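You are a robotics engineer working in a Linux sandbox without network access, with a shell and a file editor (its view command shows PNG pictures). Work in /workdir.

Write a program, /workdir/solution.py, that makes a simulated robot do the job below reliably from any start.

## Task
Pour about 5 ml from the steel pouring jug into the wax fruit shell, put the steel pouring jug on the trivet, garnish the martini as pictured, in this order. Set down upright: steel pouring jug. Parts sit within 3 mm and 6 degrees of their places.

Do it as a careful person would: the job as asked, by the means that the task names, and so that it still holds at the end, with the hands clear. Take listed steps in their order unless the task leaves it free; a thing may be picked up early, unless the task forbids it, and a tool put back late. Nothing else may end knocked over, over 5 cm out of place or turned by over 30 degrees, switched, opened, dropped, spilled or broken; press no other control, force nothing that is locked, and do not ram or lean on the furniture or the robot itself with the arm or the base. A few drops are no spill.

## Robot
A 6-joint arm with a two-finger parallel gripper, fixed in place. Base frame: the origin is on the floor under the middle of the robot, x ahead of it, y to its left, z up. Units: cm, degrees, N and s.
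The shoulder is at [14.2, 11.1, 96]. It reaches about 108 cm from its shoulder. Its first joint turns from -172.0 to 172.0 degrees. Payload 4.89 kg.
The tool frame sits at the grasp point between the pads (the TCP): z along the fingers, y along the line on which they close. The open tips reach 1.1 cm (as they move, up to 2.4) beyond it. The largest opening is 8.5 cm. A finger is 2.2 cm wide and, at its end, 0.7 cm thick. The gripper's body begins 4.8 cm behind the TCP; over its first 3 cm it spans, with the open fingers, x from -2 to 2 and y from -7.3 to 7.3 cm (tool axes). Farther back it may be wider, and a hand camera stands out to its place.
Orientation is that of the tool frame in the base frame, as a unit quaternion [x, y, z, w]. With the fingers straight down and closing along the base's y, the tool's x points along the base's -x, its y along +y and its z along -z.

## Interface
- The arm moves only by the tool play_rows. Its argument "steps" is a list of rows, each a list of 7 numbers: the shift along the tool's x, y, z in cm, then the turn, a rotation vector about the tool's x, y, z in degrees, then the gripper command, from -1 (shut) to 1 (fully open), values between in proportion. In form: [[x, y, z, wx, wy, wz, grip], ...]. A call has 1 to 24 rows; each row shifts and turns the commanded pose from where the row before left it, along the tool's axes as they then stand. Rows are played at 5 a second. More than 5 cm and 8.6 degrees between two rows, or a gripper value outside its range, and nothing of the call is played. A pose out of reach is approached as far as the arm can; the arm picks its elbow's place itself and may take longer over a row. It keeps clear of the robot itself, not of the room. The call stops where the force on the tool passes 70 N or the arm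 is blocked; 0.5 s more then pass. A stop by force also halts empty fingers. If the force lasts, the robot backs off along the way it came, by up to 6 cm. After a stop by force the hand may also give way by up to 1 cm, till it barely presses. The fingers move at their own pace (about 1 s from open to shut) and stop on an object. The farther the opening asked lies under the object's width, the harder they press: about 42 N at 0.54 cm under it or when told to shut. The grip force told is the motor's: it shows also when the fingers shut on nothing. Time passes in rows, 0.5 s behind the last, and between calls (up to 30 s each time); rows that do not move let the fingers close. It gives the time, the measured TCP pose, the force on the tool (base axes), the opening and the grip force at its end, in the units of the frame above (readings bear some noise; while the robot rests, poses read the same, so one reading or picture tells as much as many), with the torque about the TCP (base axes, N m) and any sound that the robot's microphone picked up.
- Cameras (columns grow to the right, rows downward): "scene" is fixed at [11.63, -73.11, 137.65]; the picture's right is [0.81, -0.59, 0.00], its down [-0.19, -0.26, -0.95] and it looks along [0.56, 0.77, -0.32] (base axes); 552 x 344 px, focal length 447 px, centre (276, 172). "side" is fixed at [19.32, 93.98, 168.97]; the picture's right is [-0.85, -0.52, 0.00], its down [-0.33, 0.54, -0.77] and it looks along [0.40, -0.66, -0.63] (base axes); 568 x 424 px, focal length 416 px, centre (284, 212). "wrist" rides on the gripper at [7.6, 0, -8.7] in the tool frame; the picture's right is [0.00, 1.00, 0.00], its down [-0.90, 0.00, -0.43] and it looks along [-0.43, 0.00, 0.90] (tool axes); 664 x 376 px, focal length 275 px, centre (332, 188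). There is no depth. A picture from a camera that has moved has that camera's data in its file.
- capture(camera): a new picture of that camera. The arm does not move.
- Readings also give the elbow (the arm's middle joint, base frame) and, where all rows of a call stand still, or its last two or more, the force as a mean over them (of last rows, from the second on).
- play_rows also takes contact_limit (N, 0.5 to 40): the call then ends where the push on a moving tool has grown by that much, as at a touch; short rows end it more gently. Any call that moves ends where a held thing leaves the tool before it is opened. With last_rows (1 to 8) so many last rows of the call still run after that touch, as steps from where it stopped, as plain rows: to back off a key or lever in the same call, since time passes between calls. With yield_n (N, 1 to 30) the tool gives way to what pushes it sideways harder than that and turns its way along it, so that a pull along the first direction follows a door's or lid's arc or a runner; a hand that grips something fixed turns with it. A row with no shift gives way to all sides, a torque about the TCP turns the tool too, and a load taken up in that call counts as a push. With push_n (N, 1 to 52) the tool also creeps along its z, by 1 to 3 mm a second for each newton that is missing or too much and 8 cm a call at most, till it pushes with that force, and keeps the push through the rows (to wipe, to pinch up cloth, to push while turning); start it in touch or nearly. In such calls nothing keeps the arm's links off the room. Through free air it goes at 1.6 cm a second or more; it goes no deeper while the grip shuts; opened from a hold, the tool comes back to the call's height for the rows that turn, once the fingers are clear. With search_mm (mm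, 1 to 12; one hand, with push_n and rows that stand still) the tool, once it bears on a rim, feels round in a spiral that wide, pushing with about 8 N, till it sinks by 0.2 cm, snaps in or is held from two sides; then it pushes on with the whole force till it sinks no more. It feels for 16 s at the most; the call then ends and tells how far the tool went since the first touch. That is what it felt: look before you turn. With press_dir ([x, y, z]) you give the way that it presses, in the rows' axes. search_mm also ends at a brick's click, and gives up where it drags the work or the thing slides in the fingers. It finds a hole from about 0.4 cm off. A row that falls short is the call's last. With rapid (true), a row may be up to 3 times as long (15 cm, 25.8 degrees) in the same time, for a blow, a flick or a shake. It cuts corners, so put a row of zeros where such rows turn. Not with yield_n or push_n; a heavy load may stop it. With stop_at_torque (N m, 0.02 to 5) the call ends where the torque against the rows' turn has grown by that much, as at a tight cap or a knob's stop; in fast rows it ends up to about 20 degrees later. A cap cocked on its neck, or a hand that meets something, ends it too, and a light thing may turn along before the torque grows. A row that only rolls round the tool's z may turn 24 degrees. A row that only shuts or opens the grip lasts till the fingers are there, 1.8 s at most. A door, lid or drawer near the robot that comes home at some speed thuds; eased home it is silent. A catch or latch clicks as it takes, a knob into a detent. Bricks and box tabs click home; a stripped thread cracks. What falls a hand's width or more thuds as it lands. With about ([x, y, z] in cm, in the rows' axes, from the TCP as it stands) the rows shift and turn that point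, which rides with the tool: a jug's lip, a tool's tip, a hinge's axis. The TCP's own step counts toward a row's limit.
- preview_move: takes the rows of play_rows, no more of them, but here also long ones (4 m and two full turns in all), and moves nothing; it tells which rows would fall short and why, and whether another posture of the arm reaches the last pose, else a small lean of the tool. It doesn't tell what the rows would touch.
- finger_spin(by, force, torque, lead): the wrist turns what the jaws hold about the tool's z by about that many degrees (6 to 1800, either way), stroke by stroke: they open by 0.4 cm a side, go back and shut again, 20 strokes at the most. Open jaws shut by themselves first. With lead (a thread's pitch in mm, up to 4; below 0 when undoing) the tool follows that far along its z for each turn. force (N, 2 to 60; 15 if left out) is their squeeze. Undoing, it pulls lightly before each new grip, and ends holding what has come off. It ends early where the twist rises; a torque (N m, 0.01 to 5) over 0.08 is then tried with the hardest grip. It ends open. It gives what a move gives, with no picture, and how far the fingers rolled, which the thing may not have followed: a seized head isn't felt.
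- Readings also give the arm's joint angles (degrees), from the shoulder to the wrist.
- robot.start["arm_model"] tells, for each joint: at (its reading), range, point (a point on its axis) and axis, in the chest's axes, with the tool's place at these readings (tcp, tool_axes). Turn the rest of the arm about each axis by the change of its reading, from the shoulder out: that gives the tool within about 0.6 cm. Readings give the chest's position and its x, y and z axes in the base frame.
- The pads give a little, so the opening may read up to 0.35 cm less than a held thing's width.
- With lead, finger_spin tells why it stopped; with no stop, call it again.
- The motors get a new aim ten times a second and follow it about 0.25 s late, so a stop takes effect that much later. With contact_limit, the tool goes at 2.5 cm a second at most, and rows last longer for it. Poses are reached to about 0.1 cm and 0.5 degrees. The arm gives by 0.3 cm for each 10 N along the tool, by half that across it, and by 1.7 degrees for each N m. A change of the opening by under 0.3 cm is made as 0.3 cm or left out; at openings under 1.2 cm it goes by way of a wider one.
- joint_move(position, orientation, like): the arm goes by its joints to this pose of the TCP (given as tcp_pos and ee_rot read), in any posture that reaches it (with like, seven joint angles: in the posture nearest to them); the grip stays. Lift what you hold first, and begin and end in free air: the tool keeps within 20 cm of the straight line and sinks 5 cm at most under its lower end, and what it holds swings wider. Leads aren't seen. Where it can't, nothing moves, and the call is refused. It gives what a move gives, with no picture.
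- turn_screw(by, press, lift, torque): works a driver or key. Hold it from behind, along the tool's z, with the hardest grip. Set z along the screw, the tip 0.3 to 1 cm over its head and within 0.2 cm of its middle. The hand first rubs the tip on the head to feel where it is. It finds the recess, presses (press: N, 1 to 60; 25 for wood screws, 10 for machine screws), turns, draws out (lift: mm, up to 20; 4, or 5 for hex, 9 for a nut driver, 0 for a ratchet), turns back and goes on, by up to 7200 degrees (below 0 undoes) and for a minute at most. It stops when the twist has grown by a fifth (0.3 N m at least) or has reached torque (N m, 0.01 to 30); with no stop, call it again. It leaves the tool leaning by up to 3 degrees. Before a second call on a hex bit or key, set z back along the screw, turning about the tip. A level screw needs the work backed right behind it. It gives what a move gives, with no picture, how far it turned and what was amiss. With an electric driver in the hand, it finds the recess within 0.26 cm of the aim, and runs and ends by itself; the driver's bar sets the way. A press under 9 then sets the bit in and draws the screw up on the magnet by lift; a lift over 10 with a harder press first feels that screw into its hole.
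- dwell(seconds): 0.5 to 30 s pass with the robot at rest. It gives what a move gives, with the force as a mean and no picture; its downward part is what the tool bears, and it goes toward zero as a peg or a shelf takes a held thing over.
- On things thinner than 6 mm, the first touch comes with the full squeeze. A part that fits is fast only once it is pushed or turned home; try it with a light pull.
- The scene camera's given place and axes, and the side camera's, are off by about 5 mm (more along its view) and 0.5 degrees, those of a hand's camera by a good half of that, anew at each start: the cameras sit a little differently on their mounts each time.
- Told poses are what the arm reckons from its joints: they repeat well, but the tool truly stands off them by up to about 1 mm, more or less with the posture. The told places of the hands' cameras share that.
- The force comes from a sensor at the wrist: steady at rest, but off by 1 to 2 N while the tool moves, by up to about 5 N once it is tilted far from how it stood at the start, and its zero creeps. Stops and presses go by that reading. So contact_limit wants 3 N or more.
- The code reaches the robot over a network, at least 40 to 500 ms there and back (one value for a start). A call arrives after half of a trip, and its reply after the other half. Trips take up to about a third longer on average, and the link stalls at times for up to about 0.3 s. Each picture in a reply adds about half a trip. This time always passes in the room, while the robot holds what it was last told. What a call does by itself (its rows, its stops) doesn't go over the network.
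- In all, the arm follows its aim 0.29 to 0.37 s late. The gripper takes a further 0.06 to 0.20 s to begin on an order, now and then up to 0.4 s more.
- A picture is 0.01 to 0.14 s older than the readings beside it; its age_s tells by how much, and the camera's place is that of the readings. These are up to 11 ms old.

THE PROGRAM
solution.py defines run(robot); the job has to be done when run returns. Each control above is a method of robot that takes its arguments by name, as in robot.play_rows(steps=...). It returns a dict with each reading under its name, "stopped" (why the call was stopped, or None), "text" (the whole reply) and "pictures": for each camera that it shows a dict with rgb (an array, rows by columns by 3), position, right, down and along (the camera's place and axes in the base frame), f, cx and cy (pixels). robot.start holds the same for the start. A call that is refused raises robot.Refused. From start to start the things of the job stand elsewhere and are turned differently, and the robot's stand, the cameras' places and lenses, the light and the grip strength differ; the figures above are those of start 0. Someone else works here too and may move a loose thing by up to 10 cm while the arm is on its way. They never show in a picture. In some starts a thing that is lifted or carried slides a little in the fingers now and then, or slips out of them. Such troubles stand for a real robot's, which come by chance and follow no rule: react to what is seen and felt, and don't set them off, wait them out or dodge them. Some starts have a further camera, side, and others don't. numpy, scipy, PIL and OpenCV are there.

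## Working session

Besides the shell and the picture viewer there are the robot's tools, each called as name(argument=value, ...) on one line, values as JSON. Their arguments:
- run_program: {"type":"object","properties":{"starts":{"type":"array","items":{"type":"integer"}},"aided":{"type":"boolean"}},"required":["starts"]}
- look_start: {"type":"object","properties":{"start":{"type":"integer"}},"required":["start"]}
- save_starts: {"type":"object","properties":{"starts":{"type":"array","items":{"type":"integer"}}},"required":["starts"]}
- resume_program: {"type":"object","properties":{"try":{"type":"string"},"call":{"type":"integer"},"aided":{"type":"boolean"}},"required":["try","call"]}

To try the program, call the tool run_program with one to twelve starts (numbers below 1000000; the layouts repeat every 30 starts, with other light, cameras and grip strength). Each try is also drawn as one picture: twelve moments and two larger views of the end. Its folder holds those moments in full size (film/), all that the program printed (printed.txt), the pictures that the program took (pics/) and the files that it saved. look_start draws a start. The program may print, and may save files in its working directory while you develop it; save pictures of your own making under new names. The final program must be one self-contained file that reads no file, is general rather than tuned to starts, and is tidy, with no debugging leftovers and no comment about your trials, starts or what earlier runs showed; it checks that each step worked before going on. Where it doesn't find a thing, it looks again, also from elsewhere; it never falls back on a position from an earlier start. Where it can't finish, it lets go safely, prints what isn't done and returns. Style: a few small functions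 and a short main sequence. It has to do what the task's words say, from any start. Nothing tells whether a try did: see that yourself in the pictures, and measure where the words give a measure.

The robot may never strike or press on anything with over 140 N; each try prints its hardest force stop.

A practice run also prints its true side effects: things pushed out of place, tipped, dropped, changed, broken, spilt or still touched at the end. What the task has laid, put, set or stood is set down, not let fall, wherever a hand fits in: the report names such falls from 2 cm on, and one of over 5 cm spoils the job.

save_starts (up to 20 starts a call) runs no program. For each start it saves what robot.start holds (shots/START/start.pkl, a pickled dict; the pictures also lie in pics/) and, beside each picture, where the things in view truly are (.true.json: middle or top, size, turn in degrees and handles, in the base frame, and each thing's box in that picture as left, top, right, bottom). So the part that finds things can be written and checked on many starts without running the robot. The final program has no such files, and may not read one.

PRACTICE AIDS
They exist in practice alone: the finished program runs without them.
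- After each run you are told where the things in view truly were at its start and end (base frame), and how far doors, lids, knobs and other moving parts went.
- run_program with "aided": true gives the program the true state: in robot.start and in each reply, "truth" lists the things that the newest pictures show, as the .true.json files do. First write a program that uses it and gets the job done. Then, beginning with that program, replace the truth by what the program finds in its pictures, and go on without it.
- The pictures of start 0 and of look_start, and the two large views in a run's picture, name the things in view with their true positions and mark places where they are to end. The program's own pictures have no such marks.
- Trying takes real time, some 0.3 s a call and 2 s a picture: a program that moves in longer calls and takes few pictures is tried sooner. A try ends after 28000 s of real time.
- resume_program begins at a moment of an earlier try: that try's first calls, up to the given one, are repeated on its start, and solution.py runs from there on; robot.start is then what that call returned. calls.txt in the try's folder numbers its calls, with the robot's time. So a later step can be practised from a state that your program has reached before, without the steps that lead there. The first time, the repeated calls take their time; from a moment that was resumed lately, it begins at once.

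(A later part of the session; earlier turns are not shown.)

```bash
cd /workdir && cat src/40_hand.py src/50_find.py
```

```text
# ---------------------------------------------------------------- moving and looking

class Trouble(Exception):
    """A step did not work."""


class Arm:
    """The robot, with what it holds (held), that thing's pose in the tool frame (hold) and the tool pose that took it (taken)."""

    def __init__(self, robot):
        self.robot, self.asked, self.mount = robot, FULL_OPEN, MOUNT
        self.held = self.hold = self.taken = None
        self.note(robot.start)
        self.aim = self.tool
        self.picture_offset = pose((self.tool - told_tool(robot.start["pictures"]["wrist"]))[:3, 3])

    def note(self, reading):
        self.reading, self.opening = reading, float(np.clip(reading["opening"], 0, FULL_OPEN))
        self.tool = pose(reading["tcp_pos"], Rotation.from_quat(reading["ee_rot"]).as_matrix())

    def play(self, path, **options):
        """Follow a list of poses. Tells whether the arm came through without a stop."""
        for part in (path[i:i + 24] for i in range(0, len(path), 24)):
            rows = [[*map(float, step_of(inv(a) @ b)), self.asked / FULL_OPEN * 2 - 1] for a, b in zip([self.aim] + part, part)]
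            self.note(self.robot.play_rows(steps=rows, **options))
            if self.reading["stopped"] or "out of reach" in self.reading["text"]:
                self.aim = self.tool
                return False
            lag = step_of(inv(part[-1]) @ self.tool)
            self.aim = part[-1] @ nudge(lag / 4 / max(1, np.linalg.norm(lag[:3])))
        return True

    def move(self, T, pace=1., **options):
        return self.play(line(self.aim, T, pace, eased=True), **options)

    def grip(self, opening):
        self.asked = float(np.clip(opening, 0, FULL_OPEN))
        self.play([self.aim])

    def grips(self):
        return self.reading["gripper_force"] > 8 and self.opening > max(.1, self.asked + .1)

    def look(self):
        picture = self.robot.capture(camera="wrist")["pictures"]["wrist"]
        view = View(picture, self.picture_offset @ told_tool(picture), self.opening, self.mount)
        view.held, view.hold = self.held, self.hold
        return view

    def load(self):
        return carried(self.hold, skin(self.held.solids)) if self.held else np.zeros((0, 4))

    def travel(self, T, pace=1.):
        """Go to a pose by a way that is clear."""
        legs = route(self.aim, T, self.opening, self.load(), space(self.held), pace)
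        if legs is None:
            raise Trouble("no clear way for the arm")
        if not all(self.play(part) for part in (legs if self.held else [sum(legs, [])])):
            raise Trouble("the arm was held up on its way")


def raised(T, back, height):
    """A pose drawn back and lifted, and brought nearer if it is out of easy reach then."""
    T = T @ shift(z=-back)
    T, inward = shift(z=max(0, height - T[2, 3])) @ T, unit((SHOULDER - apply(T, -HAND * Z)) * [1, 1, 0])
    options = (pose(inward * way) @ T for way in range(0, 30, 2))
    return next((P for P in options if joints(P) is not None and joints(P)[2] > 28), T)


def detours(A, B, leg, tilting):
    """Lists of poses from A to B: plain ones first, then ones found by growing random ways out from both ends."""
    yield [A, B]
    for height, back in itertools.product((0, 101, 106, 112, 118), (0, 5, 11)):
        yield [A, raised(A, back, height), raised(B, back, height), B]
    dice, trees = np.random.default_rng(0), ([[A]], [[B]])
    for side in (0, 1) * 500:
        way, size = trees[side][int(len(trees[side]) * dice.random() ** .6)], dice.choice((2, 5, 9))
        twist = turn(dice.normal(size=3) * (tilting, tilting, 3) * size)
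        T = pose(way[-1][:3, 3] + dice.normal((-.2, 0, .5 * (way[-1][2, 3] < 118)), 1) * size, (twist @ way[-1])[:3, :3])
        if leg(way[-1], T) is not None:
            trees[side].append(way + [T])
            other = min(trees[1 - side], key=lambda other: apart(other[-1], T) @ (1, .3))
            yield (way + [T] + other[::-1])[::1 - 2 * side]


def route(A, B, opening, load, obstacles, pace):
    """Legs (lists of poses) of a clear way from A to B, or None."""
    ends, known = [obstacles.room(T, opening, load) - .15 for T in (A, B)], {}

    def clear(T):
        need = min(1.2, *(end + np.linalg.norm((T - P)[:3, 3]) / 12 for end, P in zip(ends, (A, B))))
        return obstacles.room(T, opening, load) > max(need, -5)

    def leg(a, b):
        key = a.tobytes() + b.tobytes()
        if key not in known:
            turns = (0, 360, -360) if effort(a, b) > .3 else (0,)
            known[key] = next((line(a, b, pace, extra, eased=len(load) > 0) * int(apart(a, b).max() > .01)
                               for extra in turns if all(map(clear, line(a, b, .6, extra)[::-1]))), None)
        return known[key]

    for way in detours(A, B, leg, len(load) == 0):
        if all(leg(a, b) is not None for a, b in itertools.pairwise(way)):
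            legs = []
            while len(way) > 1:
                skip = next(k for k in range(len(way) - 1, 0, -1) if leg(way[0], way[k]) is not None)
                legs, way = legs + [leg(way[0], way[skip])], way[skip:]
            return legs


def viewpoints(arm, centre, distance, bearings, subject=None, azimuths=range(0, 360, 30)):
    """Clear tool poses of one orientation that show a point at the given places in the picture (degrees right and down)."""
    obstacles, load, screens = space(arm.held), arm.load(), Space(placed(arm.held, subject, workshop))
    eyes = -apply(MOUNT, unit(np.c_[np.tan(np.radians(bearings)), np.ones(len(bearings))])[:, None] * (distance + np.c_[[0, 3, 7, 12, 20]]))
    options = []
    for azimuth, lean, sway in itertools.product(azimuths, (0, -20, 20, -40, 40), (0, -20, 20, -35, 35)):
        facing = pose(centre) @ turn(Z, azimuth) @ FINGERS_DOWN @ turn(Y, lean) @ turn(X, sway)
        cameras = apply(facing, eyes[:, 0] + MOUNT[:3, 3])
        hidden = np.mean([screens.gap(balls(centre + 2.5 * unit(camera - centre), camera, .8)) < 0 for camera in cameras])
        cost = 3 * effort(arm.aim, facing @ pose(eyes[0, 0])) + (abs(lean) + abs(sway)) / 50 + 4 * hidden
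        options += [(cost + 1.3 * k, [facing @ pose(eye) for eye in eyes[:, k]]) for k in range(5)]
    for _, poses in sorted(options, key=lambda option: option[0]):
        if all(obstacles.room(T, arm.opening, load) > 1.2 for T in poses):
            return poses
    raise Trouble("no place to look from")


def views_from(arm, poses, pace=1.):
    views = []
    for T in poses:
        arm.travel(T, pace)
        views.append(arm.look())
    return views


def views_on_arrival(arm, T, pace=1.):
    """Go to a pose, looking from both sides of it on the way and from the pose itself."""
    obstacles, load = space(arm.held), arm.load()
    sides = sorted((shift(z=1.5) @ T @ shift(-2, side) for side in (-6, 6)), key=lambda P: apart(arm.aim, P)[0])
    return views_from(arm, [P for P in sides if obstacles.room(P, arm.opening, load) > .8] + [T], pace)


# ---------------------------------------------------------------- finding things

CLOSE, WIDE = ((-26, -7), (0, -21), (26, -7)), ((-20, -14), (0, -4), (20, -14))
LEAST_SUPPORT = .33
ROW = {jug: 18, shell: 35, board: 55, garnish_board: 82}    # about how far along the table from the trivet to search first


def ways_to_rest(thing):
    """Upright and fallen: the looks, the turns, the axes along which it may be off and the slack in height, tilt and turn."""
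    upright = thing.looks, [turn(Z, yaw) for yaw in thing.yaws], (X, Y), (0, *thing.slack)
    turns = [turn(Z, heading) @ fall for fall in thing.falls for heading in range(0, 360, 15)]
    return [upright] + [(thing.side_looks or thing.looks, turns, (X, Y, Z), (.4, 6, 6, 8 * (thing not in (martini, shot, straw))))] * bool(turns)


def unhidden(views, thing, T):
    """The views without what hides a thing at a pose: other things in front of it, and the slot it stands in."""
    centre = apply(T, thing.middle)
    for view in views:
        depth, view = apply(inv(view.camera), centre)[2] + (thing.size > 8) * 30, copy.copy(view)
        view.floor = T[2, 3] + max(thing.sunk, thing.seat.depth * (T[2, 3] > TABLE + 5)) + .15 if thing.sunk and tilt_of(T) < 15 else 0.
        for other in LOOSE:
            P = view.tool @ view.hold if other is view.held else other.pose
            if other is not thing and P is not None:
                pieces = [(piece, apply(inv(view.camera) @ P, piece)[:, 2]) for piece in other.pieces() if apply(P, piece)[:, 2].max() > centre[2]]
                view = view.behind(P, [piece for piece, depths in pieces if depths.min() > .5 and depths.mean() < depth])
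        yield view


def fit(thing, centre, views, step):
    """The support and the pose of the best fit of a thing near a point, in any of its ways to rest."""
    found = []
    for fallen, (looks, turns, axes, slack) in enumerate(ways_to_rest(thing)):
        poses = [rested(thing, pose(centre) @ R @ inv(pose(thing.middle))) for R in turns]
        shown, offsets = list(unhidden(views, thing, poses[0])), lattice(step * (3.1 if fallen else 6.1), step, axes)
        for _, T in best([scan(looks, T, shown, offsets, 3) for T in poses], 3):
            support, T = refine(looks, rested(thing, T), shown, [.4, .4, *slack], (7, 5, 4, 3, 2, 2))
            found.append((support * (1 if not fallen else .95 if tilt_of(T) > 15 else .7), T))
    return best(found)[0]


def refit(thing, views, turning=True, more_looks=()):
    """The corrected pose of a thing that should not have moved."""
    looks, _, axes, slack = ways_to_rest(thing)[-1 if tilt_of(thing.pose) > 15 else 0]
    if thing.side_looks and apply(inv(thing.pose), views[-1].camera[:3, 3])[2] < thing.middle[2] + 3:
        looks, turning = thing.side_looks, len(axes) > 2
    views, looks = list(unhidden(views, thing, thing.pose)), [*looks, *more_looks]
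    guess = scan(looks, thing.pose, views, lattice(.46, .15, axes), 2)[1]
    support, T = refine(looks, guess, views, np.multiply([.5, .5, *slack], [.4] * 3 + [.4 * turning] * 3))
    log("refit", thing.name, support, step_of(inv(thing.pose) @ T), len(views))
    if support < LEAST_SUPPORT * .7:
        thing.sure = False
        raise Trouble(f"the {thing.name} is not where it was")
    return T


def sweep(thing, views, middle, reach, count=5):
    """The supports and poses of the likeliest finds of a thing round a point, on the table or on a board."""
    step, blur = (.4, 2) if thing.size < 4 else (.7, 3) if thing.size < 8 else (1, 4)
    offsets = np.vstack([lattice(7, step) + height * Z for height in ((.2, 1.4) if thing in GARNISH else (0,))])
    found, kept, others = [], [], Space(placed(thing, board, garnish_board, trivet), 0)
    for looks, turns, _, _ in ways_to_rest(thing):
        poses = [R @ inv(pose(thing.middle)) for R in turns[::2 if len(turns) < 30 else 3]]
        poses = [shift(z=TABLE - apply(T, np.vstack(thing.pieces()))[:, 2].min()) @ T for T in poses]
        for place in middle * [1, 1, 0] + lattice(reach, 9.8):
            found += best([scan(looks, pose(place) @ T, views, offsets, blur) for T in poses], 2)
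    for _, T in best(found, len(found)):
        centre = apply(T, thing.middle)
        new = all(np.linalg.norm(centre - apply(P, thing.middle)) > 2.5 for _, P in kept)
        if new and len(kept) < count and others.gap(np.r_[centre, 0][None]) > .5:
            kept.append(fit(thing, centre, views, max(.39, step * .8)))
    log("sweep", thing.name, *[np.r_[s, apply(T, thing.middle)] for s, T in best(kept, 2)])
    return [(support, T) for support, T in best(kept, count) if support > LEAST_SUPPORT]


def inspect(arm, thing, T):
    """Look closely at a pose where a thing may be, and take its true one if it is there. Gives the views then."""
    centre, distance = apply(T, thing.middle), 11 + 2.1 * thing.size
    views = views_from(arm, viewpoints(arm, centre, distance, CLOSE, thing))
    support, found = fit(thing, centre, views, distance / 45)
    log("inspect", thing.name, support, found[:3, 3] - T[:3, 3], tilt_of(found))
    thing.sure = support > LEAST_SUPPORT
    if thing.sure:
        thing.pose = found
        return views


def along_table(y):
    return apply(trivet.pose, (-21, y, 0))


def locate(arm, thing):
    """Get a close fix on a thing, searching round its last place and then the whole work area if need be. Gives the close views."""
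    last = along_table(ROW.get(thing, ROW[garnish_board])) if thing.pose is None else np.r_[thing.centre()[:2], TABLE]
    views = thing.pose is not None and inspect(arm, thing, thing.pose)
    row = sorted(map(along_table, range(0, 120, 22)), key=lambda spot: np.linalg.norm(spot - last))
    spots = iter([last, *(last + lattice(11, 11)[[0, 4, 1, 3]]), *row])
    while not views:
        spot = next(spots, None)
        if spot is None:
            raise Trouble(f"the {thing.name} was not found")
        wide = views_from(arm, viewpoints(arm, spot, 26 + 2 * thing.size, WIDE))
        for _, T in sweep(thing, wide, spot, 15, 4)[:2]:
            views = views or inspect(arm, thing, T)
    return views


def spot(thing, views, middle, reach):
    """Take the best find of a thing in some views, if there is a good one."""
    thing.pose = next((T for _, T in sweep(thing, views, middle, reach)), thing.pose)


def remount(arm, views, mount):
    arm.mount = mount
    for view in views:
        view.remount(mount)


def set_by_pads(arm, views):
    remount(arm, views, nudge(np.median([step_of(mount_by_pads(view) @ inv(MOUNT)) for view in views], 0)) @ MOUNT)


def calibrate(arm):
    """Find how the camera is turned on the hand, from views of the serving board from three sides."""
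    locate(arm, board)
    views = [view for azimuth in (330, 90, 210)
             for view in views_from(arm, viewpoints(arm, board.centre(), 24, CLOSE[::2], board, (azimuth, azimuth + 30)))]
    views = list(unhidden(views, board, board.pose))
    support, board.pose = refine(board.looks, board.pose, views, [.3, .3, 0, 0, 0, 2], (6, 4, 3, 3, 2, 2, 2), [.003] * 3 + [.5] * 3)
    log("calibrated", support, step_of(views[0].mount @ inv(MOUNT)))
    if support < LEAST_SUPPORT * 1.15:
        raise Trouble(f"the {board.name} is not where it was")
    arm.mount = views[0].mount


def find_trivet(arm):
    """Find the trivet at the right end of the table, and with it the fittings round the work. Gives the views."""
    views = []
    for x, y in (52, -18), (52, -34), (58, -4), (58, -46):
        views += views_from(arm, [shift(x, y, 127) @ FINGERS_DOWN @ turn(Y, -10)])
        set_by_pads(arm, views)
        for support, T in sweep(trivet, views, np.array([76, -28, 0]), 30)[:1] if len(views) > 1 else ():
            if support > .6:
                trivet.pose, workshop.pose, leaflet.pose = T, T, T @ shift(-4, 63)
                return views
    raise Trouble(f"the {trivet.name} was not found")


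def survey(arm):
    """Find everything, from far and then from nearer."""
    views = find_trivet(arm)[:1] + [views_from(arm, viewpoints(arm, along_table(y), 46, [(0, -10)]))[0] for y in (15, 42, 68, 94)]
    set_by_pads(arm, views)
    spot(leaflet, views, leaflet.centre(), 10)
    for thing in jug, garnish_board, board, shell:
        spot(thing, views, along_table(ROW[thing]), 15)
    if garnish_board.pose is None:
        locate(arm, garnish_board)
    middle = garnish_board.centre()
    views = views[3:] + [view for y in (-5, 9) for view in views_from(arm, viewpoints(arm, middle + y * Y, 36, WIDE[::2]))]
    for thing in martini, shot, lime, straw, sign, swirl, blossom:
        spot(thing, views, middle, 35 if thing is martini else 22)
    for thing in martini, jug:
        locate(arm, thing)
    UNSEEN.clear()
    for thing in GARNISH:
        if thing.pose is None:
            locate(arm, thing)
```

```bash
cd /workdir && cat src/60_place.py
```

```text
# ---------------------------------------------------------------- picking and placing

PADS = shift(z=.5)
PACE = {jug: .7, shell: .5, martini: .7}
NEARLY_HOME = .25
TRIES_ACROSS = np.outer((0, 0, 1, -1, 2, -2, 3, -3), .11 * Y)
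TRIES_ROUND = np.vstack([np.zeros((2, 3)), ring(.15, n=6), ring(.3, n=6) @ turn(Z, 30)[:3, :3]])
STEM = [("green", [lathe((.07, 0), (.13, .06), (.16, .16), (.16, 3), n=12)])]


def back_off(thing):
    return shift(z=-max(4., 1.3 * thing.size))


def gap_for(width):
    return width + (1.2 if width > 2 else 1.7)


def access(thing, *without):
    """A measure of how freely the hand gets at a thing by a grip: below 0 if it doesn't."""
    hard, soft = Space(placed(thing)), Space(placed(thing, board, garnish_board, *without), 0)

    def room(T, width):
        poses = T, T @ back_off(thing), shift(z=3) @ T
        if any(hard.room(P, opening) < thing.margin for P, opening in [(T, width), *((P, gap_for(width)) for P in poses)]):
            return -1.
        return min(soft.room(P, gap_for(width)) for P in poses)
    return room


def plan(arm, thing, seat):
    """The grip on a thing and its turn in a seat that suit the hand best, or None. A fallen slice may be stood on any part of its rim."""
    at_start, at_seat, options = access(thing), access(thing, seat.base), []
    rolls = ALL_ROUND if thing is lime and tilt_of(thing.pose) > 15 else [0]
    for roll, (cost, grip, width) in itertools.product(rolls, thing.grips):
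        T = thing.pose @ pose(thing.middle) @ turn(Y, roll) @ inv(pose(thing.middle))
        A = T @ grip
        room = at_start(A, width)
        for yaw_cost, yaw in seat.yaws() if room > 0 else ():
            way = effort(arm.aim, A) + 1.5 * effort(A, seat.pose(yaw) @ grip)
            options.append((cost + yaw_cost + way + 6 * abs(A[2, 1]), room, T, grip, width, yaw))
    choice, least = None, np.inf
    for cost, room, T, grip, width, yaw in sorted(options, key=lambda option: option[0]):
        if cost < least:
            room = min(room, at_seat(seat.pose(yaw, NEARLY_HOME * bool(seat.look)) @ grip, width), 1.5)
            if room > 0 and cost + 1.5 * (1.5 - room) < least:
                thing.pose, choice, least = T, (grip, width, yaw), cost + 1.5 * (1.5 - room)
    if choice: log("plan", thing.name, least, step_of(inv(FINGERS_DOWN) @ choice[0]), choice[1:])
    return choice


def withdraw(arm, thing, width):
    arm.grip(gap_for(width))
    arm.move(arm.aim @ back_off(thing), .4)


def pick(arm, thing, grip, width):
    arm.grip(gap_for(width))
    seen = refit(thing, views_on_arrival(arm, thing.pose @ grip @ back_off(thing)))
    if thing is not martini or tilt_of(seen) > 15:
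        thing.pose = seen
    if arm.move(thing.pose @ grip, .4, contact_limit=6):
        landing = step_of(inv(thing.pose @ grip) @ arm.tool)
        arm.grip(width - .6)
        log("gripped", thing.name, landing, arm.opening, arm.reading["gripper_force"], arm.reading["force"])
    if not (arm.grips() and -.6 < arm.opening - width < .5):
        withdraw(arm, thing, max(width, arm.opening) if arm.grips() else width)
        raise Trouble(f"the fingers missed the {thing.name}")
    thing.mark_seated(False)
    if thing.home is None and thing.sunk and tilt_of(thing.pose) < 15:
        thing.home = thing.pose
    arm.held, arm.hold, arm.taken = thing, inv(grip @ nudge(landing * [1, 0, 1, 0, 1, 0])), arm.aim
    if not arm.move(shift(z=thing.sunk + 2.5) @ arm.aim, .25):
        raise Trouble(f"the {thing.name} did not come up")
    log("lifted", arm.opening, arm.reading["gripper_force"], arm.reading["force"])
    fit_hold(arm, [arm.look()])


def fit_hold(arm, views):
    """See that the hand still holds its thing, and correct the pose of a heavy one: it may have slid or turned between the pads."""
    looks, near = moved(inv(PADS) @ arm.hold, arm.held.held_looks), [copy.copy(view) for view in views]
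    support, T = 1., np.eye(4)
    for view in near:
        view.tool, view.floor = inv(PADS), -99.
        view.remount(view.mount)
    if sum(len(uv) for *_, uv in edges(near[0], T, looks)) > 60:
        guesses = best([scan(looks, turn(Y, angle), near, lattice(.9, .1, (X, Z)), 1.5) for angle in range(-24, 25, 2)], 4)
        stay, *slid = (refine(looks, T, near, arm.held.play) for T in [T, *(T for _, T in guesses)])
        support, T = best([(stay[0] + .04, stay[1]), *slid])[0]
        log("hold", arm.held.name, stay[0], step_of(stay[1]), *([best(slid)[0][0], step_of(T)] if T is not stay[1] else []))
    if support < LEAST_SUPPORT * 1.3 or not arm.grips():
        raise Trouble(f"the {arm.held.name} has slipped in the fingers")
    arm.hold = PADS @ T @ inv(PADS) @ arm.hold
    for view in views:
        view.hold = arm.hold


def let_go(arm):
    thing, arm.held = arm.held, None
    thing.pose = arm.tool @ arm.hold if arm.grips() else rested(thing, pose(arm.tool[:3, 3]))
    withdraw(arm, thing, arm.opening)


def lower(arm, T, pace=.02, force=4):
    """Creep down to a pose, or a little past it, till something bears. Gives the height left."""
    arm.play(line(arm.aim, shift(z=-1) @ T, pace), contact_limit=force)
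    return arm.tool[2, 3] - T[2, 3]


def steer(arm, *poses):
    """Go gently from pose to pose, making up for the arm's lag at each, till something bears."""
    for T in poses:
        if not arm.move(T, .2, contact_limit=6):
            break
        log("steered", (arm.tool - T)[:3, 3])
        arm.aim = arm.tool


def sight_foot(arm, view):
    """Correct how a light thing has swung between the pads."""
    T, pivot = view.tool @ arm.hold, shift(z=apply(inv(arm.hold), (tip_reach(arm.opening) - .6) * Z)[2])
    looks, view, give = (STEM, view.behind(T, blossom.pieces()[1:]), .02) if arm.held is blossom else (arm.held.looks, view, .1)
    support, seen = refine(moved(inv(pivot), looks), T @ pivot, [view], [give, give, .03, 5, 5, 0], (12, 8, 5, 3, 2, 2))
    log("stem", support, step_of(inv(T @ pivot) @ seen))
    if support > LEAST_SUPPORT:
        arm.hold = inv(view.tool) @ seen @ inv(pivot)


def sound(arm, seat, yaw, across):
    """Touch down beside a seat. That tells how high the held thing is, and a picture then shows it level with the hole."""
    T = seat.pose(yaw, seat.depth) @ inv(arm.hold)
    T = pose(across * np.copysign(.8, across @ (T @ arm.hold - T @ arm.mount)[:3, 3])) @ T
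    arm.move(shift(z=1) @ T, .25, contact_limit=6)
    height = lower(arm, T)
    arm.hold = inv(arm.tool) @ shift(z=-height) @ arm.tool @ arm.hold
    before, support = seat.base.pose, 0.
    view = arm.look()
    if arm.held.sunk:
        if arm.held is blossom or tilt_of(arm.held.pose) > 15:
            sight_foot(arm, view)
        support, seat.base.pose = refine([seat.look], seat.base.pose, list(unhidden([view], seat.base, seat.base.pose)), [.1, .1, .03, 0, 0, 0], (4, 3, 2, 2))
    log("sounded", arm.held.name, height, support, (seat.base.pose - before)[:3, 3])
    arm.move(shift(z=.8) @ arm.aim, .25)


def heel_in(arm, seat, T, along):
    """Dip one end of a long or wide foot into its hole, push it to the wall there and right it. Gives the pose to lower it to, if it went in."""
    mouth, tilt, dip = shift(z=seat.depth) @ T, min(12, 32 / seat.radius), .6 * seat.depth

    def heeled(way, angle, ahead, height):
        edge = pose((mouth @ arm.hold)[:3, 3] + seat.radius * way)
        return pose(ahead * way + height * Z) @ edge @ turn(np.cross(Z, way), angle) @ inv(edge) @ mouth

    def room_for(way):
        P = heeled(way, tilt, -.5, -dip)
        return min(space(arm.held).room(P, arm.opening), space(arm.held, seat.base).room(P, arm.opening, arm.load()))
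    way = max((along, -along), key=lambda way: min(room_for(way), 1) + .1 * way @ T[:3, 2])
    log("heel", room_for(way), way @ T[:3, 2])
    steer(arm, heeled(way, tilt, -.5, .6), heeled(way, tilt, -.5, .3))
    note("hover", arm, heeled(way, tilt, -.5, .3), way, along)
    arm.play(line(arm.aim, heeled(way, tilt, -.5, -dip), .02), contact_limit=7, **GIVE)
    note("dip", arm, heeled(way, tilt, -.5, -dip), way, along)
    if arm.tool[2, 3] < heeled(way, tilt, 0, -.2)[2, 3]:
        arm.play(line(arm.aim, heeled(way, tilt, .4, -dip), .025), contact_limit=3)
        ahead = way @ (arm.tool - heeled(way, tilt, 0, -dip))[:3, 3]
        note("push", arm, heeled(way, tilt, 0, -dip), way, along)
        arm.move(heeled(way, 0, ahead + .05, -dip), .15, contact_limit=9)
        note("right", arm, heeled(way, 0, ahead, -dip), way, along)
        if apart(arm.tool, T)[1] < 2:
            arm.aim = arm.tool
            return shift(z=(T - arm.tool)[2, 3]) @ arm.tool


def enter(arm, seat, yaw, offset):
    """Lower the held thing into its seat, a little along and across from where that seems to be. Tells whether it went in."""
    across = unit((seat.pose(yaw) if seat.period == 180 else arm.aim)[:3, 1] * (1, 1, 0))
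    along = np.cross(across, Z)
    if seat.look:
        sound(arm, seat, yaw, across)
    T = pose(offset @ [along, across, Z]) @ seat.pose(yaw) @ inv(arm.hold)
    if not arm.grips() or space(arm.held).room(T, arm.opening) < -.15 - NEARLY_HOME:
        raise Trouble(f"the {arm.held.name} has slipped in the fingers")
    if seat.radius:
        T = heel_in(arm, seat, T, along)
    else:
        steer(arm, *(shift(z=seat.depth + above) @ T for above in ((.6, .3) if seat.look else (1.2, .8))))
    left = 9. if T is None else lower(arm, T, min(.012 + .008 * seat.depth, .025), 8 if seat.look else 4)
    log("lowered", arm.held.name, offset[:2], "left", left, (arm.tool - (arm.tool if T is None else T))[:2, 3], arm.reading["force"])
    return left < (NEARLY_HOME if seat.look else 1.2)


def line_up(arm, seat, yaw):
    """Bring the held thing over its seat, and look at both."""
    def tool(height):
        return seat.pose(yaw, height) @ inv(arm.hold)
    for _ in range(3):
        views = views_on_arrival(arm, tool(seat.depth + 2.5), PACE.get(arm.held, 1.))
        fit_hold(arm, views)
        if apart(arm.aim, tool(seat.depth + 2.5))[1] < 8 or space(arm.held).room(tool(0), arm.opening) < -.15 - NEARLY_HOME:
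            break
    if seat.depth:
        seat.base.pose = refit(seat.base, views, arm.held is not martini, [seat.look] * (arm.held is martini))


def insert(arm, seat, yaw):
    """Carry the held thing to a seat and leave it there, trying round the place if it lands on the rim."""
    for offset in TRIES_ACROSS if seat.radius or seat.period == 180 else TRIES_ROUND:
        line_up(arm, seat, yaw)
        if enter(arm, seat, yaw, offset):
            return let_go(arm)
        arm.move(shift(z=seat.depth + 1) @ arm.aim, .25)
    raise Trouble(f"the {arm.held.name} does not go in")


def put_back(arm):
    """Set down what the hand holds where it was taken from or, if there is no way there, right below."""
    if arm.held and arm.grips():
        lay = tilt_of(arm.held.pose) > 15
        with contextlib.suppress(Trouble):
            fit_hold(arm, [arm.look()])
        target = arm.taken if lay else arm.held.pose @ inv(arm.hold)
        with contextlib.suppress(Trouble):
            arm.travel(shift(z=arm.held.sunk + 2.5 + lay * arm.held.size) @ target, .5)
        lower(arm, shift(z=(target - arm.aim)[2, 3]) @ arm.aim, force=10 if lay else 4)
        arm.hold = inv(target) @ arm.held.pose
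    if arm.held:
        let_go(arm)


def is_seated(thing, views):
    seat = thing.seat
    thing.mark_seated(False)
    if np.linalg.norm(thing.centre() - apply(seat.pose(), thing.middle)) < 2:
        if seat.depth:
            seat.base.pose = refit(seat.base, views)
        D = inv(seat.pose()) @ thing.pose
        miss, askew = np.linalg.norm(apply(D, thing.middle) - thing.middle), abs(wrap(bearing(D[:, 0]), seat.period))
        log("seated", thing.name, apply(D, thing.middle) - thing.middle, tilt_of(D), wrap(bearing(D[:, 0]), seat.period))
        thing.mark_seated(miss < (.5 if seat.depth else 1.2) and tilt_of(D) < 8 and (seat.askew < 1 or askew < 3.5))
    return thing.seated


def transfer(arm, thing, *seats):
    """Take a thing to the first of some seats that it can be brought to in one grip."""
    for seat in seats:
        if choice := plan(arm, thing, seat):
            grip, width, yaw = choice
            pick(arm, thing, grip, width)
            return insert(arm, seat, yaw)
    raise Trouble(f"no way to get hold of the {thing.name}")


def free_seats(thing, lean=None, period=15):
    """Places on the freest parts of the table."""
    others = Space(placed(thing), 0)
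    places = [(others.gap(np.r_[apply(trivet.pose, place + 3 * Z), 0][None]), place) for place in block((-27, -22), range(0, 40, 4), [0])]
    return [Seat(trivet, pose(place), 0, period, lean=lean) for _, place in best(places, 3)]


def halfway_seats(thing):
    """Where a thing that has fallen out of the hand is easier to take: in the slot it came from, or laid with its top toward the robot."""
    if thing.home is not None and tilt_of(thing.pose) > 15:
        seat, fall = thing.seat, thing.falls[0]
        slot = Thing("slot", [], seat.mouth[:3, 3], [seat.look], place=thing.home @ shift(z=thing.sunk) @ inv(seat.mouth))
        yield replace(seat, base=slot, depth=thing.sunk)
        lying = turn(Z, 180 - bearing(fall[:, 2])) @ fall @ inv(pose(thing.middle))
        yield from free_seats(thing, shift(z=-apply(lying, np.vstack(thing.pieces()))[:, 2].min()) @ lying, 360)


def assemble(arm, thing):
    """Bring a thing to its seat and see that it sits there."""
    if not thing.seat.base.sure:
        locate(arm, thing.seat.base)
    for tries_left in range(3, -1, -1):
        if is_seated(thing, locate(arm, thing)):
            return
        if tries_left:
            transfer(arm, thing, thing.seat, *halfway_seats(thing))
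    raise Trouble(f"the {thing.name} does not sit right")


def stand_up(arm, thing):
    """Stand a fallen thing on the freest part of the table, where it is easy to take again. The squat swirl rights itself there."""
    if tilt_of(thing.pose) > 15 and locate(arm, thing) and tilt_of(thing.pose) > 15:
        lean = pose(Z * 1.6 * np.sin(np.radians(tilt_of(thing.pose))), thing.pose[:3, :3]) if thing is swirl else None
        transfer(arm, thing, *free_seats(thing, lean))
```

```bash
cd /workdir && cat src/70_pour.py src/80_main.py; cat dev/spy.py dev/extra.py; cat build.sh
```

```text
# ---------------------------------------------------------------- pouring

LEVELS = np.arange(.35, 2.05, .02)
RADII = np.interp(LEVELS, (.35, .6, .9, 1.1, 1.5, 1.8, 2.05), (.4, .8, 1.08, 1.18, 1.3, 1.36, 1.41))
VOLUMES = np.cumsum(np.pi * RADII ** 2 * .02)
ENOUGH, READY_TILT, FIRST_TILT, LAST_TILT = 4.5, 68., 78.5, 92.


def follow_lip(arm, view):
    """Correct the tipped jug's place in the hand by where the view shows its lip."""
    T = view.tool @ arm.hold
    support, seen = refine([JUG_RIM], T, [view], [.15, .15, .15, 1, 1, 1], (14, 10, 7, 5, 3, 2, 2))
    slide, ray = apply(seen, LIP) - apply(T, LIP), unit(apply(T, LIP) - view.camera[:3, 3])
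    log("lip", support, slide - ray * (slide @ ray), slide @ ray)
    if not arm.grips() or support < LEAST_SUPPORT or np.linalg.norm(np.cross(slide, ray)) > 1:
        raise Trouble(f"the {jug.name} has slid in the fingers")
    arm.hold = view.hold = inv(view.tool) @ pose(slide - ray * (slide @ ray)) @ T
    return view


def wall_colours(view):
    """How yellow the shell's inner wall is, level by level, where the view shows it."""
    view = view.behind(view.tool @ view.hold, JUG_RIM[1])
    support, T = refine(shell.looks, shell.pose, [view], [.1, .1, .02, 0, 0, 0])
    if support < LEAST_SUPPORT * .7:
        raise Trouble(f"the {shell.name} is not where it was")
    wall, eye = np.array([ring(r, z) for r, z in zip(RADII, LEVELS)]), apply(inv(T), view.camera[:3, 3])
    mouth = wall + (eye - wall) * ((2.1 - wall[..., 2:]) / (eye[2] - wall[..., 2:]))
    uv = view.project(apply(T, wall))
    shown = (np.linalg.norm(mouth[..., :2], axis=-1) < 1.25) & (sample(view.free, uv) > .9)
    return np.where(shown, sample(view.shade("yellow", 1.2), uv), np.nan)


class Gauge:
    """Tells the wax in the shell (ml) by the level up to which its wall has turned yellow."""
    empty = None

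    def read(self, view):
        colours = wall_colours(view)
        self.empty = np.nanmedian(colours) if self.empty is None else self.empty
        votes = np.cumsum(np.nansum(np.tanh((colours - self.empty - .12) / .06), axis=1))
        return VOLUMES[votes.argmax()] if votes.max() > 10 else 0.


def over_shell(heading, side, tilt, above=0.):
    """The jug's pose with its lip over the shell, rolled so that the camera sees past it."""
    height = max(3.1, .8 + LIP[2] * np.cos(np.radians(tilt)) - .45 * np.sin(np.radians(tilt))) + above
    lip = shift(-.25 + (above > 0) * min(4, .7 * (height - 3.1)), side * .75, height)
    return pose(shell.pose[:3, 3]) @ turn(Z, heading) @ lip @ turn(Y, tilt) @ turn(Z, side * 18) @ pose(-LIP)


def plan_pour():
    """The grip on the jug's rim, the side it is on and the heading to pour in."""
    obstacles, reach, options = space(jug), access(jug), []
    for (_, grip, width), side in zip(jug.grips, (1, -1)):
        load = carried(inv(grip), skin(jug.solids))
        for heading in ALL_ROUND if reach(jug.pose @ grip, width) > .3 else ():
            stages = (0, 2.5), (35, 2.5), (READY_TILT, 2.5), (FIRST_TILT - 3,), (86,)
            if all(obstacles.room(over_shell(heading, side, *stage) @ grip, width, load) > .3 for stage in stages):
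                options.append((-abs(wrap(heading - bearing(shell.centre() - jug.centre()))), grip, width, side, heading))
    if not options:
        raise Trouble("no room to pour")
    return best(options)[0][1:]


def dribble(arm, tool, gauge):
    """Tip the jug in short nods, a little farther each time, till the shell holds enough."""
    def measure():
        return gauge.read(follow_lip(arm, arm.look()))
    tilt, poured = FIRST_TILT, measure()
    while poured < ENOUGH or measure() < ENOUGH - .2:
        if tilt > LAST_TILT or not arm.play([tool(tilt - less) for less in [1.5] + [0] * 5 + [1.5] + [3] * 5]):
            raise Trouble("the pour was cut short")
        before, poured = poured, measure()
        log("nod", tilt, poured)
        tilt += .4 if poured == 0 else .1 * (poured - before) + .2 * (poured - before < .4)


def pour(arm, gauge):
    def tool(tilt, above=0.):
        return over_shell(heading, side, tilt, above) @ inv(arm.hold)

    def swing(start, end):
        return arm.play([tool(start + (end - start) * share, 2.5) for share in np.sin(np.linspace(0, np.pi / 2, 24)[1:]) ** 2])
    for thing in trivet, shell, jug:
        locate(arm, thing)
    grip, width, side, heading = plan_pour()
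    pick(arm, jug, grip, width)
    fit_hold(arm, views_from(arm, [tool(0, 2.5)], PACE[jug]))
    try:
        if not (arm.move(tool(0, 2.5), .3) and swing(0, READY_TILT)):
            raise Trouble("the pour was cut short")
        wall_colours(follow_lip(arm, arm.look()))
        arm.move(tool(FIRST_TILT - 3), .3)
        dribble(arm, tool, gauge)
    finally:
        tilt = min(READY_TILT, tilt_of(arm.aim @ arm.hold))
        arm.move(tool(tilt, 2.5), .3)
        swing(tilt, 0)


def park_jug(arm):
    if arm.held:
        fit_hold(arm, [arm.look()])
        reach, tools = access(jug, trivet), {yaw: jug.seat.pose(yaw) @ inv(arm.hold) for yaw in ALL_ROUND}
        insert(arm, jug.seat, max(tools, key=lambda yaw: min(reach(tools[yaw], arm.opening), 1.5) - effort(arm.aim, tools[yaw])))
    put_back(arm)
    assemble(arm, jug)


# ---------------------------------------------------------------- the job

def attempt(arm, step, *arguments):
    """Do a step, beginning it anew after trouble. Tells whether it was done."""
    for _ in range(3):
        try:
            step(arm, *arguments)
            return True
        except (Trouble, arm.robot.Refused) as trouble:
            print(trouble)
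            put_back(arm)
    return False


def clear_away(arm):
    arm.travel(shift(45, 20, 125) @ FINGERS_DOWN)


def run(robot):
    arm = Arm(robot)
    steps = [("finding the things", survey), ("calibrating the camera", calibrate),
             ("pouring the wax", pour, Gauge()), ("putting the jug on the trivet", park_jug),
             *((f"standing up the {thing.name}", stand_up, thing) for thing in (shot, swirl)),
             *((f"placing the {thing.name}", assemble, thing) for thing in GARNISH)]
    while steps and attempt(arm, *steps[0][1:]):
        steps.pop(0)
    attempt(arm, clear_away)
    print("Not done: " + ", ".join(step[0] for step in steps) if steps else "Done.")


import pickle,time,traceback,builtins
np.set_printoptions(precision=2,suppress=True,linewidth=250)
SPY=None
def log(*a):
    f=lambda x: '%.2f'%x if isinstance(x,(float,np.floating)) else str(np.round(np.array(x,float),2)) if isinstance(x,(list,tuple)) else str(x)
    builtins.print('%4.0f v%d c%d'%(SPY.t,SPY.n,SPY.calls),*map(f,a),file=open('log.txt','a'))
def print(*a,**k):
    log('PRINT',*a); builtins.print('[%.0f]'%SPY.t,*a,**k)
class Spy:
    def __init__(s,robot):
        s.t=0; s.r=robot; s.start=robot.start; s.Refused=robot.Refused; s.truth={}; s.last=robot.start; s.note(robot.start); s.n=0; s.calls=0; s.arm=None
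    def note(s,rep):
        s.t=rep.get('time_s',s.t+.4)
        for t in rep.get('truth',[]): s.truth[t['name']]=t
    def capture(s,camera):
        rep=s.r.capture(camera=camera); s.note(rep); s.n+=1; s.calls+=1; arm=s.arm
        tag='/'.join(f.name for f in traceback.extract_stack()[:-2] if f.name in globals() and f.name not in('run','_run','attempt','views_from'))
        extra=dict(mount=arm.mount,offset=arm.picture_offset,held=arm.held and arm.held.name,hold=arm.hold,poses={t.name:t.pose for t in THINGS})
        pickle.dump(dict(rep,t=s.t,tag=tag,last={k:v for k,v in s.last.items() if k not in('pictures','truth')},all=s.truth,**extra),open(f'v{s.n:03d}.pkl','wb'))
        return rep
    def __getattr__(s,name):
        def call(**kw):
            s.last=getattr(s.r,name)(**kw); s.note(s.last); s.calls+=1
            if s.last.get('stopped') and not 'contact_limit' in kw or 'sound' in s.last: log('STOP',s.last.get('stopped'),s.last.get('sound'),s.last.get('opening'),s.last.get('gripper_force'))
            return s.last
        return call
_Arm=Arm
class Arm(_Arm):
    def __init__(s,robot):
        global SPY
        SPY=Spy(robot); SPY.arm=s; _Arm.__init__(s,SPY)
GIVE={}
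F0=np.zeros(3)
def note(name,arm,T,way,along):
    global F0
    R=np.array([way,np.cross(Z,along),Z]); f=np.array(arm.reading['force'])
    if name=='hover': F0=f
    log('note',name,R@(arm.tool-T)[:3,3],'%.1f'%apart(arm.tool,T)[1],(R@(f-F0)).round(1),'S' if arm.reading['stopped'] else '-')


class Late(Exception): pass
def attempt(arm, step, *arguments):
    log('STEP',step.__name__,*[a.name for a in arguments if hasattr(a,'name')])
    for _ in range(2):
        if SPY.t>LIMIT: return False
        try:
            step(arm, *arguments)
            return True
        except (Trouble, arm.robot.Refused) as trouble:
            print(trouble)
            put_back(arm)
    return step not in (survey,calibrate) and not (arguments and arguments[0] is martini)
LIMIT=900
#!/bin/sh
cd /workdir; cat src/[1-8]*.py dev/spy.py "$@" > solution.py
```

```bash
cd /workdir && cat dev/exp1.py; cat dev/lg.py; ls -d runs/* 2>/dev/null | tail -3; ls | head -30
```

```text
def trials(arm, thing, offsets):
    global GIVE
    locate(arm, thing); grip, width, yaw = plan(arm, thing, thing.seat); pick(arm, thing, grip, width)
    for k, y in enumerate(offsets):
        line_up(arm, thing.seat, yaw)
        GIVE = dict(yield_n=2) if k % 2 else {}
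        log('TRIAL', thing.name, k, y)
        try:
            enter(arm, thing.seat, yaw, y * Y)
        except arm.robot.Refused as e:
            log('REFUSED', str(e))
        GIVE = {}
        arm.move(shift(z=thing.seat.depth + 1) @ arm.aim, .25)
    if thing is martini:
        insert(arm, thing.seat, yaw); is_seated(thing, locate(arm, thing))
    else:
        drop(arm, thing)


def drop(arm, thing):
    if not arm.held:
        locate(arm, thing); grip, width, yaw = plan(arm, thing, thing.seat); pick(arm, thing, grip, width)
    dice = np.random.default_rng(int(abs(arm.tool[0, 3]) * 1000))
    for _ in range(200):
        p = np.r_[garnish_board.centre()[:2] + dice.uniform(-9, 9, 2), 95] if dice.random() < .5 else along_table(dice.uniform(12, 42)) + [dice.uniform(-6, 4), 0, 4]
        T = pose(p) @ turn(Z, dice.uniform(-60, 60)) @ pose(R=(arm.tool @ arm.hold)[:3, :3]) @ turn(X, dice.choice((-35, 35))) @ inv(arm.hold)
        if space(thing).room(T, 3, arm.load()) > 1 and Space(placed(thing, board, garnish_board), 0).gap(np.r_[p, 0][None]) > 4:
            break
    arm.travel(T); arm.grip(3); log('DROP', thing.name, p); put_back(arm)


def run(robot):
    arm = Arm(robot)
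    for step in [(survey,), (calibrate,), (trials, martini, (0, 0, .1, .1)), (trials, sign, (0, 0, .1, .1, -.1, -.1)), (assemble, sign),
                 (drop, straw), (assemble, straw), (drop, lime), (assemble, lime)]:
        if not attempt(arm, *step): break
    attempt(arm, clear_away)
LIMIT=850
import sys,re
d=sys.argv[1]; t0,t1=(int(a) for a in sys.argv[2:4]); skip=sys.argv[4].split(',') if len(sys.argv)>4 else []
N={'steel pouring jug':'jug','wax fruit shell':'shell','martini candle':'martini','shot glass candle':'shot','wax cream swirl':'swirl','wax jasmine blossom':'blossom','name sign':'sign','wax lime slice':'lime','striped wax straw':'straw','serving board':'board'}
pk=[]
def flush():
    global pk
    if pk: print('     pecks',' '.join(pk)); pk=[]
for l in open(f'/workdir/runs/{d}/log.txt'):
    w=l.split()
    if not t0<=int(w[0])<=t1 or w[3] in skip: continue
    for a,b in N.items(): l=l.replace(a,b)
    l=re.sub(r' stopped in row.*| row \d+:.*','',l.strip()) if w[3]=='lowered' else l.strip()
    l=re.sub(r' +',' ',l).replace('[ ','[').replace(' ]',']').replace('0.','.').replace('1.0 ','1 ') if 0 else re.sub(r'(?<![0-9])0\.(?=[0-9])','.',re.sub(r' +',' ',l).replace('[ ','[').replace(' ]',']'))
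    if w[3]=='lowered' and '[0. 0.] left' not in l: pk.append(l.split('left ')[1].split()[0]); continue
    flush(); print(l[:170])
flush()
runs/022_start28
runs/022_start29
runs/022_start6
build.sh
dev
pics
runs
shots
solution.py
src
start0
```

```bash
cd /workdir && for s in 6 28 16; do echo == $s; t=$(grep -m1 DROP runs/022_start$s/log.txt | awk '{print $1}'); python dev/lg.py 022_start$s ${t:-490} 2000 note,steered,refit,lifted,heel,hold | head -60; done
```

```text
== 6
592 v86 c285 DROP sign [55.45 -14.48 94.]
595 v86 c287 STEP assemble sign
602 v89 c293 inspect sign .86 [1.59 -2.34 .17] 89.62
602 v89 c293 PRINT no way to get hold of the sign
610 v92 c299 inspect sign .76 [.03 -.03 -.05] 89.75
610 v92 c299 PRINT no way to get hold of the sign
610 v92 c299 STEP drop straw
623 v95 c306 inspect straw .31 [.04 .19 0.] 1.55
632 v98 c312 sweep straw [.32 59.03 24.43 91.7] [.27 69.28 41.16 95.2]
645 v101 c318 sweep straw [.42 69.26 41.06 95.2] [.36 57.25 25.81 91.84]
657 v104 c324 inspect straw .29 [-.05 .09 -0.] 1.14
667 v107 c330 inspect straw .18 [-.11 -.01 -.04] 89.61
676 v110 c336 sweep straw [.25 63.57 41.92 91.68] [.18 69.36 41.13 95.2]
689 v113 c342 sweep straw [.3 70.21 16.58 91.73] [.3 69.33 40.95 95.2]
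700 v116 c348 sweep straw [.28 69.2 41.12 95.2] [.1 73.28 49.58 90.89]
713 v119 c354 sweep straw [.41 69.25 41.01 95.2] [.39 69.25 41. 95.2]
723 v122 c360 inspect straw .29 [.04 .27 0.] 1.86
730 v125 c366 inspect straw .31 [0. .14 -0.] .78
738 v128 c372 sweep straw [.19 69.34 41.06 95.2] [.18 73.22 52.18 91.65]
753 v131 c378 sweep straw [.26 43.95 20.64 90.32] [.24 44.08 9.89 90.91]
768 v134 c384 sweep straw [.26 43.64 88.37 90.01] [.24 43.65 75.86 89.98]
781 v137 c390 sweep straw [.22 53.66 -11.74 90.35] [.15 59.85 -.09 91.02]
791 v140 c396 sweep straw [.33 75.95 -33.12 90.98] [.32 44.17 -34. 91.75]
791 v140 c396 PRINT the straw was not found
806 v143 c402 inspect straw .36 [-0. .27 0.] 2.02
806 v143 c402 plan straw .32 [-.17 -.29 -7.13 -20.91 -12.07 -118.57] [.6 195.]
818 v145 c409 gripped straw [.04 -.09 -.04 -.24 .05 .1] .60 27.10 [.5 .6 -.1]
825 v146 c413 DROP straw [62.81 48.48 95.]
830 v146 c415 STEP assemble straw
837 v149 c421 inspect straw .54 [2.8 -4.43 1.52] 90.03
837 v149 c421 plan straw 3.58 [2.21 0. -6.01 0. -60. 0.] [.6 315.]
851 v152 c430 gripped straw [-.06 -.06 -.14 .11 -.18 .14] .60 27.20 [-.7 -.5 2.2]
872 v157 c441 stem .24 [.06 .01 0. -1.81 -9.28 -.01]
872 v157 c441 sounded straw -.12 .44 [-.03 -.07 -.02]
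882 v157 c445 lowered straw [0. 0.] left .04 [-.04 -.05] [1.6 3.7 1.4]
893 v160 c453 inspect straw .34 [-.13 .31 -.03] .82
893 v160 c453 seated straw [.04 .07 -0.] .82 .11
893 v160 c453 STEP drop lime
893 v160 c453 STEP clear_away
== 28
496 v86 c287 DROP sign [57.18 -20.74 94.]
499 v86 c289 STEP assemble sign
505 v89 c295 inspect sign .16 [1.66 1.53 -0.] .66
512 v92 c301 sweep sign [.87 60.17 -18.78 90.14] [.87 60.17 -18.79 90.15]
523 v95 c307 inspect sign .78 [-.05 .08 .11] 91.04
523 v95 c307 PRINT no way to get hold of the sign
529 v98 c313 inspect sign .73 [-.03 -.03 .05] 91.44
529 v98 c313 PRINT no way to get hold of the sign
529 v98 c313 STEP drop straw
538 v101 c319 inspect straw .46 [.18 -.09 0.] .80
538 v101 c319 plan straw .47 [-.33 -.09 -7.13 -28.68 -3.78 -162.68] [.6 90.]
549 v103 c326 gripped straw [.01 -.06 .01 .02 .24 -.06] .59 26.00 [-.4 2.9 0.]
556 v104 c331 DROP straw [55.64 40.69 95.]
559 v104 c333 STEP assemble straw
566 v107 c339 inspect straw .25 [4.9 .17 1.27] 87.97
572 v110 c345 sweep straw [.37 47.05 42.47 91.77] [.29 56.22 34.52 91.7]
582 v113 c351 inspect straw .32 [-.08 -.02 .29] 89.06
589 v116 c357 sweep straw [.59 49.23 42.69 91.94] [.39 46.96 42.33 92.07]
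597 v119 c363 inspect straw .54 [.12 .11 -0.] 89.47
597 v119 c363 plan straw 5.11 [2.21 0. -6.01 0. -60. 0.] [.6 180.]
610 v122 c372 gripped straw [.07 .04 .04 .09 -.05 .02] .56 25.80 [1.3 -2.9 -.9]
630 v127 c385 stem .22 [.03 .01 .01 -1.68 -7.65 -.01]
630 v127 c385 sounded straw .09 .11 [-.03 .07 .02]
638 v127 c389 lowered straw [0. 0.] left -.07 [-.02 -.15] [-.3 -.9 -1.7]
647 v130 c397 inspect straw .37 [.02 0. .05] .93
647 v130 c397 seated straw [-.05 -.06 -0.] .93 .22
647 v130 c397 STEP drop lime
654 v133 c403 inspect lime .49 [-0. -.07 0.] 1.52
654 v133 c403 plan lime .43 [-0. -0. -4.09 -0. -0. -180.] [.6 0.]
664 v136 c412 gripped lime [-.03 -.06 0. .02 -.14 .2] .59 25.70 [.1 0. -.8]
677 v137 c418 DROP lime [55.11 5.26 94.]
680 v137 c420 STEP assemble lime
685 v140 c426 inspect lime .57 [-1.21 -1.35 0.] 2.29
685 v140 c426 plan lime .47 [-0. 0. -4.09 0. 0. 0.] [.6 180.]
695 v143 c435 gripped lime [-.02 .02 .04 -.11 .14 .22] .59 25.30 [.3 1.2 .2]
710 v148 c446 sounded lime .03 .44 [-.01 .03 0.]
717 v148 c450 lowered lime [0. 0.] left .03 [-.05 .02] [-.8 .5 1.]
724 v151 c458 inspect lime .47 [.04 .06 -.03] 2.04
724 v151 c458 seated lime [-.22 .01 -0.] 2.04 2.05
724 v151 c458 STEP clear_away
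== 16
463 v84 c279 DROP sign [57.48 57.67 95.]
466 v84 c281 STEP assemble sign
471 v87 c287 inspect sign .27 [2.86 3.47 1.11] 94.75
478 v90 c293 sweep sign [.85 59.62 59.66 91.54] [.59 59.02 58.85 91.6]
491 v93 c299 inspect sign .62 [.01 -.05 -.32] 90.14
491 v93 c299 plan sign 6.91 [-0. 2.17 -2.31 69.28 -69.28 69.28] [5. 0.]
502 v96 c308 gripped sign [-.03 .02 0. .08 -.24 -.02] 4.95 20.10 [.4 .2 .6]
506 v97 c311 STOP stopped in row 3: the held thing left the tool; the commanded pose is now the measured one None 4.35 .20
506 v97 c311 PRINT the arm was held up on its way
513 v100 c319 inspect sign .52 [1.85 2.76 .41] 67.59
513 v100 c319 plan sign 4.22 [-0. 1.85 -4.01 35.18 35.18 -84.92] [5. 0.]
523 v103 c328 gripped sign [-.02 .04 -.01 .12 .09 -.17] 5.01 20.30 [2. 1. .3]
541 v107 c339 stem .68 [0. .2 -0. -9.7 .55 -.07]
541 v107 c339 sounded sign -.03 .51 [.04 -.05 -0.]
549 v107 c343 lowered sign [0. 0.] left 9.00 [0. 0.] [.7 -.7 -.3]
558 v110 c351 stem .70 [-0. 0. -0. .07 .02 0.]
558 v110 c351 sounded sign -.00 .79 [.07 -.04 -0.]
566 v110 c355 lowered sign [0. 0.] left 9.00 [0. 0.] [.3 -.2 -.6]
576 v113 c363 stem .71 [-0. 0. -0. .13 -.03 0.]
576 v113 c363 sounded sign .01 .78 [.06 -.01 0.]
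     pecks 9.00
593 v116 c375 stem .74 [-0. 0. -0. .12 -.02 0.]
593 v116 c375 sounded sign .01 .61 [.03 -.03 -0.]
     pecks 9.00
610 v119 c387 stem .68 [-0. 0. -0. -.41 .02 -0.]
610 v119 c387 sounded sign -.02 .78 [.03 -.06 -0.]
     pecks 9.00
627 v122 c399 stem .75 [-0. -.01 0. .34 1.7 0.]
627 v122 c399 sounded sign -.02 .81 [.08 -.04 0.]
     pecks 9.00
644 v125 c411 stem .76 [0. -.01 0. .08 .27 -0.]
644 v125 c411 sounded sign .10 .80 [.08 -.04 0.]
     pecks .76
669 v128 c426 stem .69 [-0. -.01 0. .59 .12 -.01]
669 v128 c426 sounded sign -.19 .37 [.15 -0. -0.]
     pecks 9.00
678 v128 c431 PRINT the sign does not go in
715 v129 c442 STEP drop straw
720 v132 c448 inspect straw .47 [-.04 .2 0.] .69
720 v132 c448 plan straw .38 [.34 0. -7.13 0. -20. 0.] [.6 90.]
730 v134 c455 gripped straw [.05 -.01 .1 -.08 .02 -.07] .60 19.40 [1.1 .4 1.2]
737 v135 c459 DROP straw [65.95 52.58 95.]
739 v135 c461 STEP assemble straw
745 v138 c467 inspect straw .49 [-3.32 -3.11 1.6] 90.89
745 v138 c467 plan straw 6.21 [2.13 0. -4.71 -0. -90. -0.] [.6 105.]
758 v141 c476 gripped straw [0. -.07 .04 -.14 .07 -.11] .57 20.10 [.6 -.4 .7]
768 v145 c484 PRINT the martini is not where it was
805 v149 c499 inspect martini .63 [-.18 -0. 0.] .00
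811 v152 c505 inspect straw .50 [.05 -.02 -.16] 89.88
811 v152 c505 plan straw 6.12 [2.2 0. -4.71 -0. -90. -0.] [.6 105.]
822 v155 c514 gripped straw [-.07 -.01 .06 .04 -.17 .19] .57 19.60 [.3 0. .2]
832 v159 c522 PRINT the martini is not where it was
865 v160 c532 STEP drop lime
865 v160 c532 STEP clear_away
```

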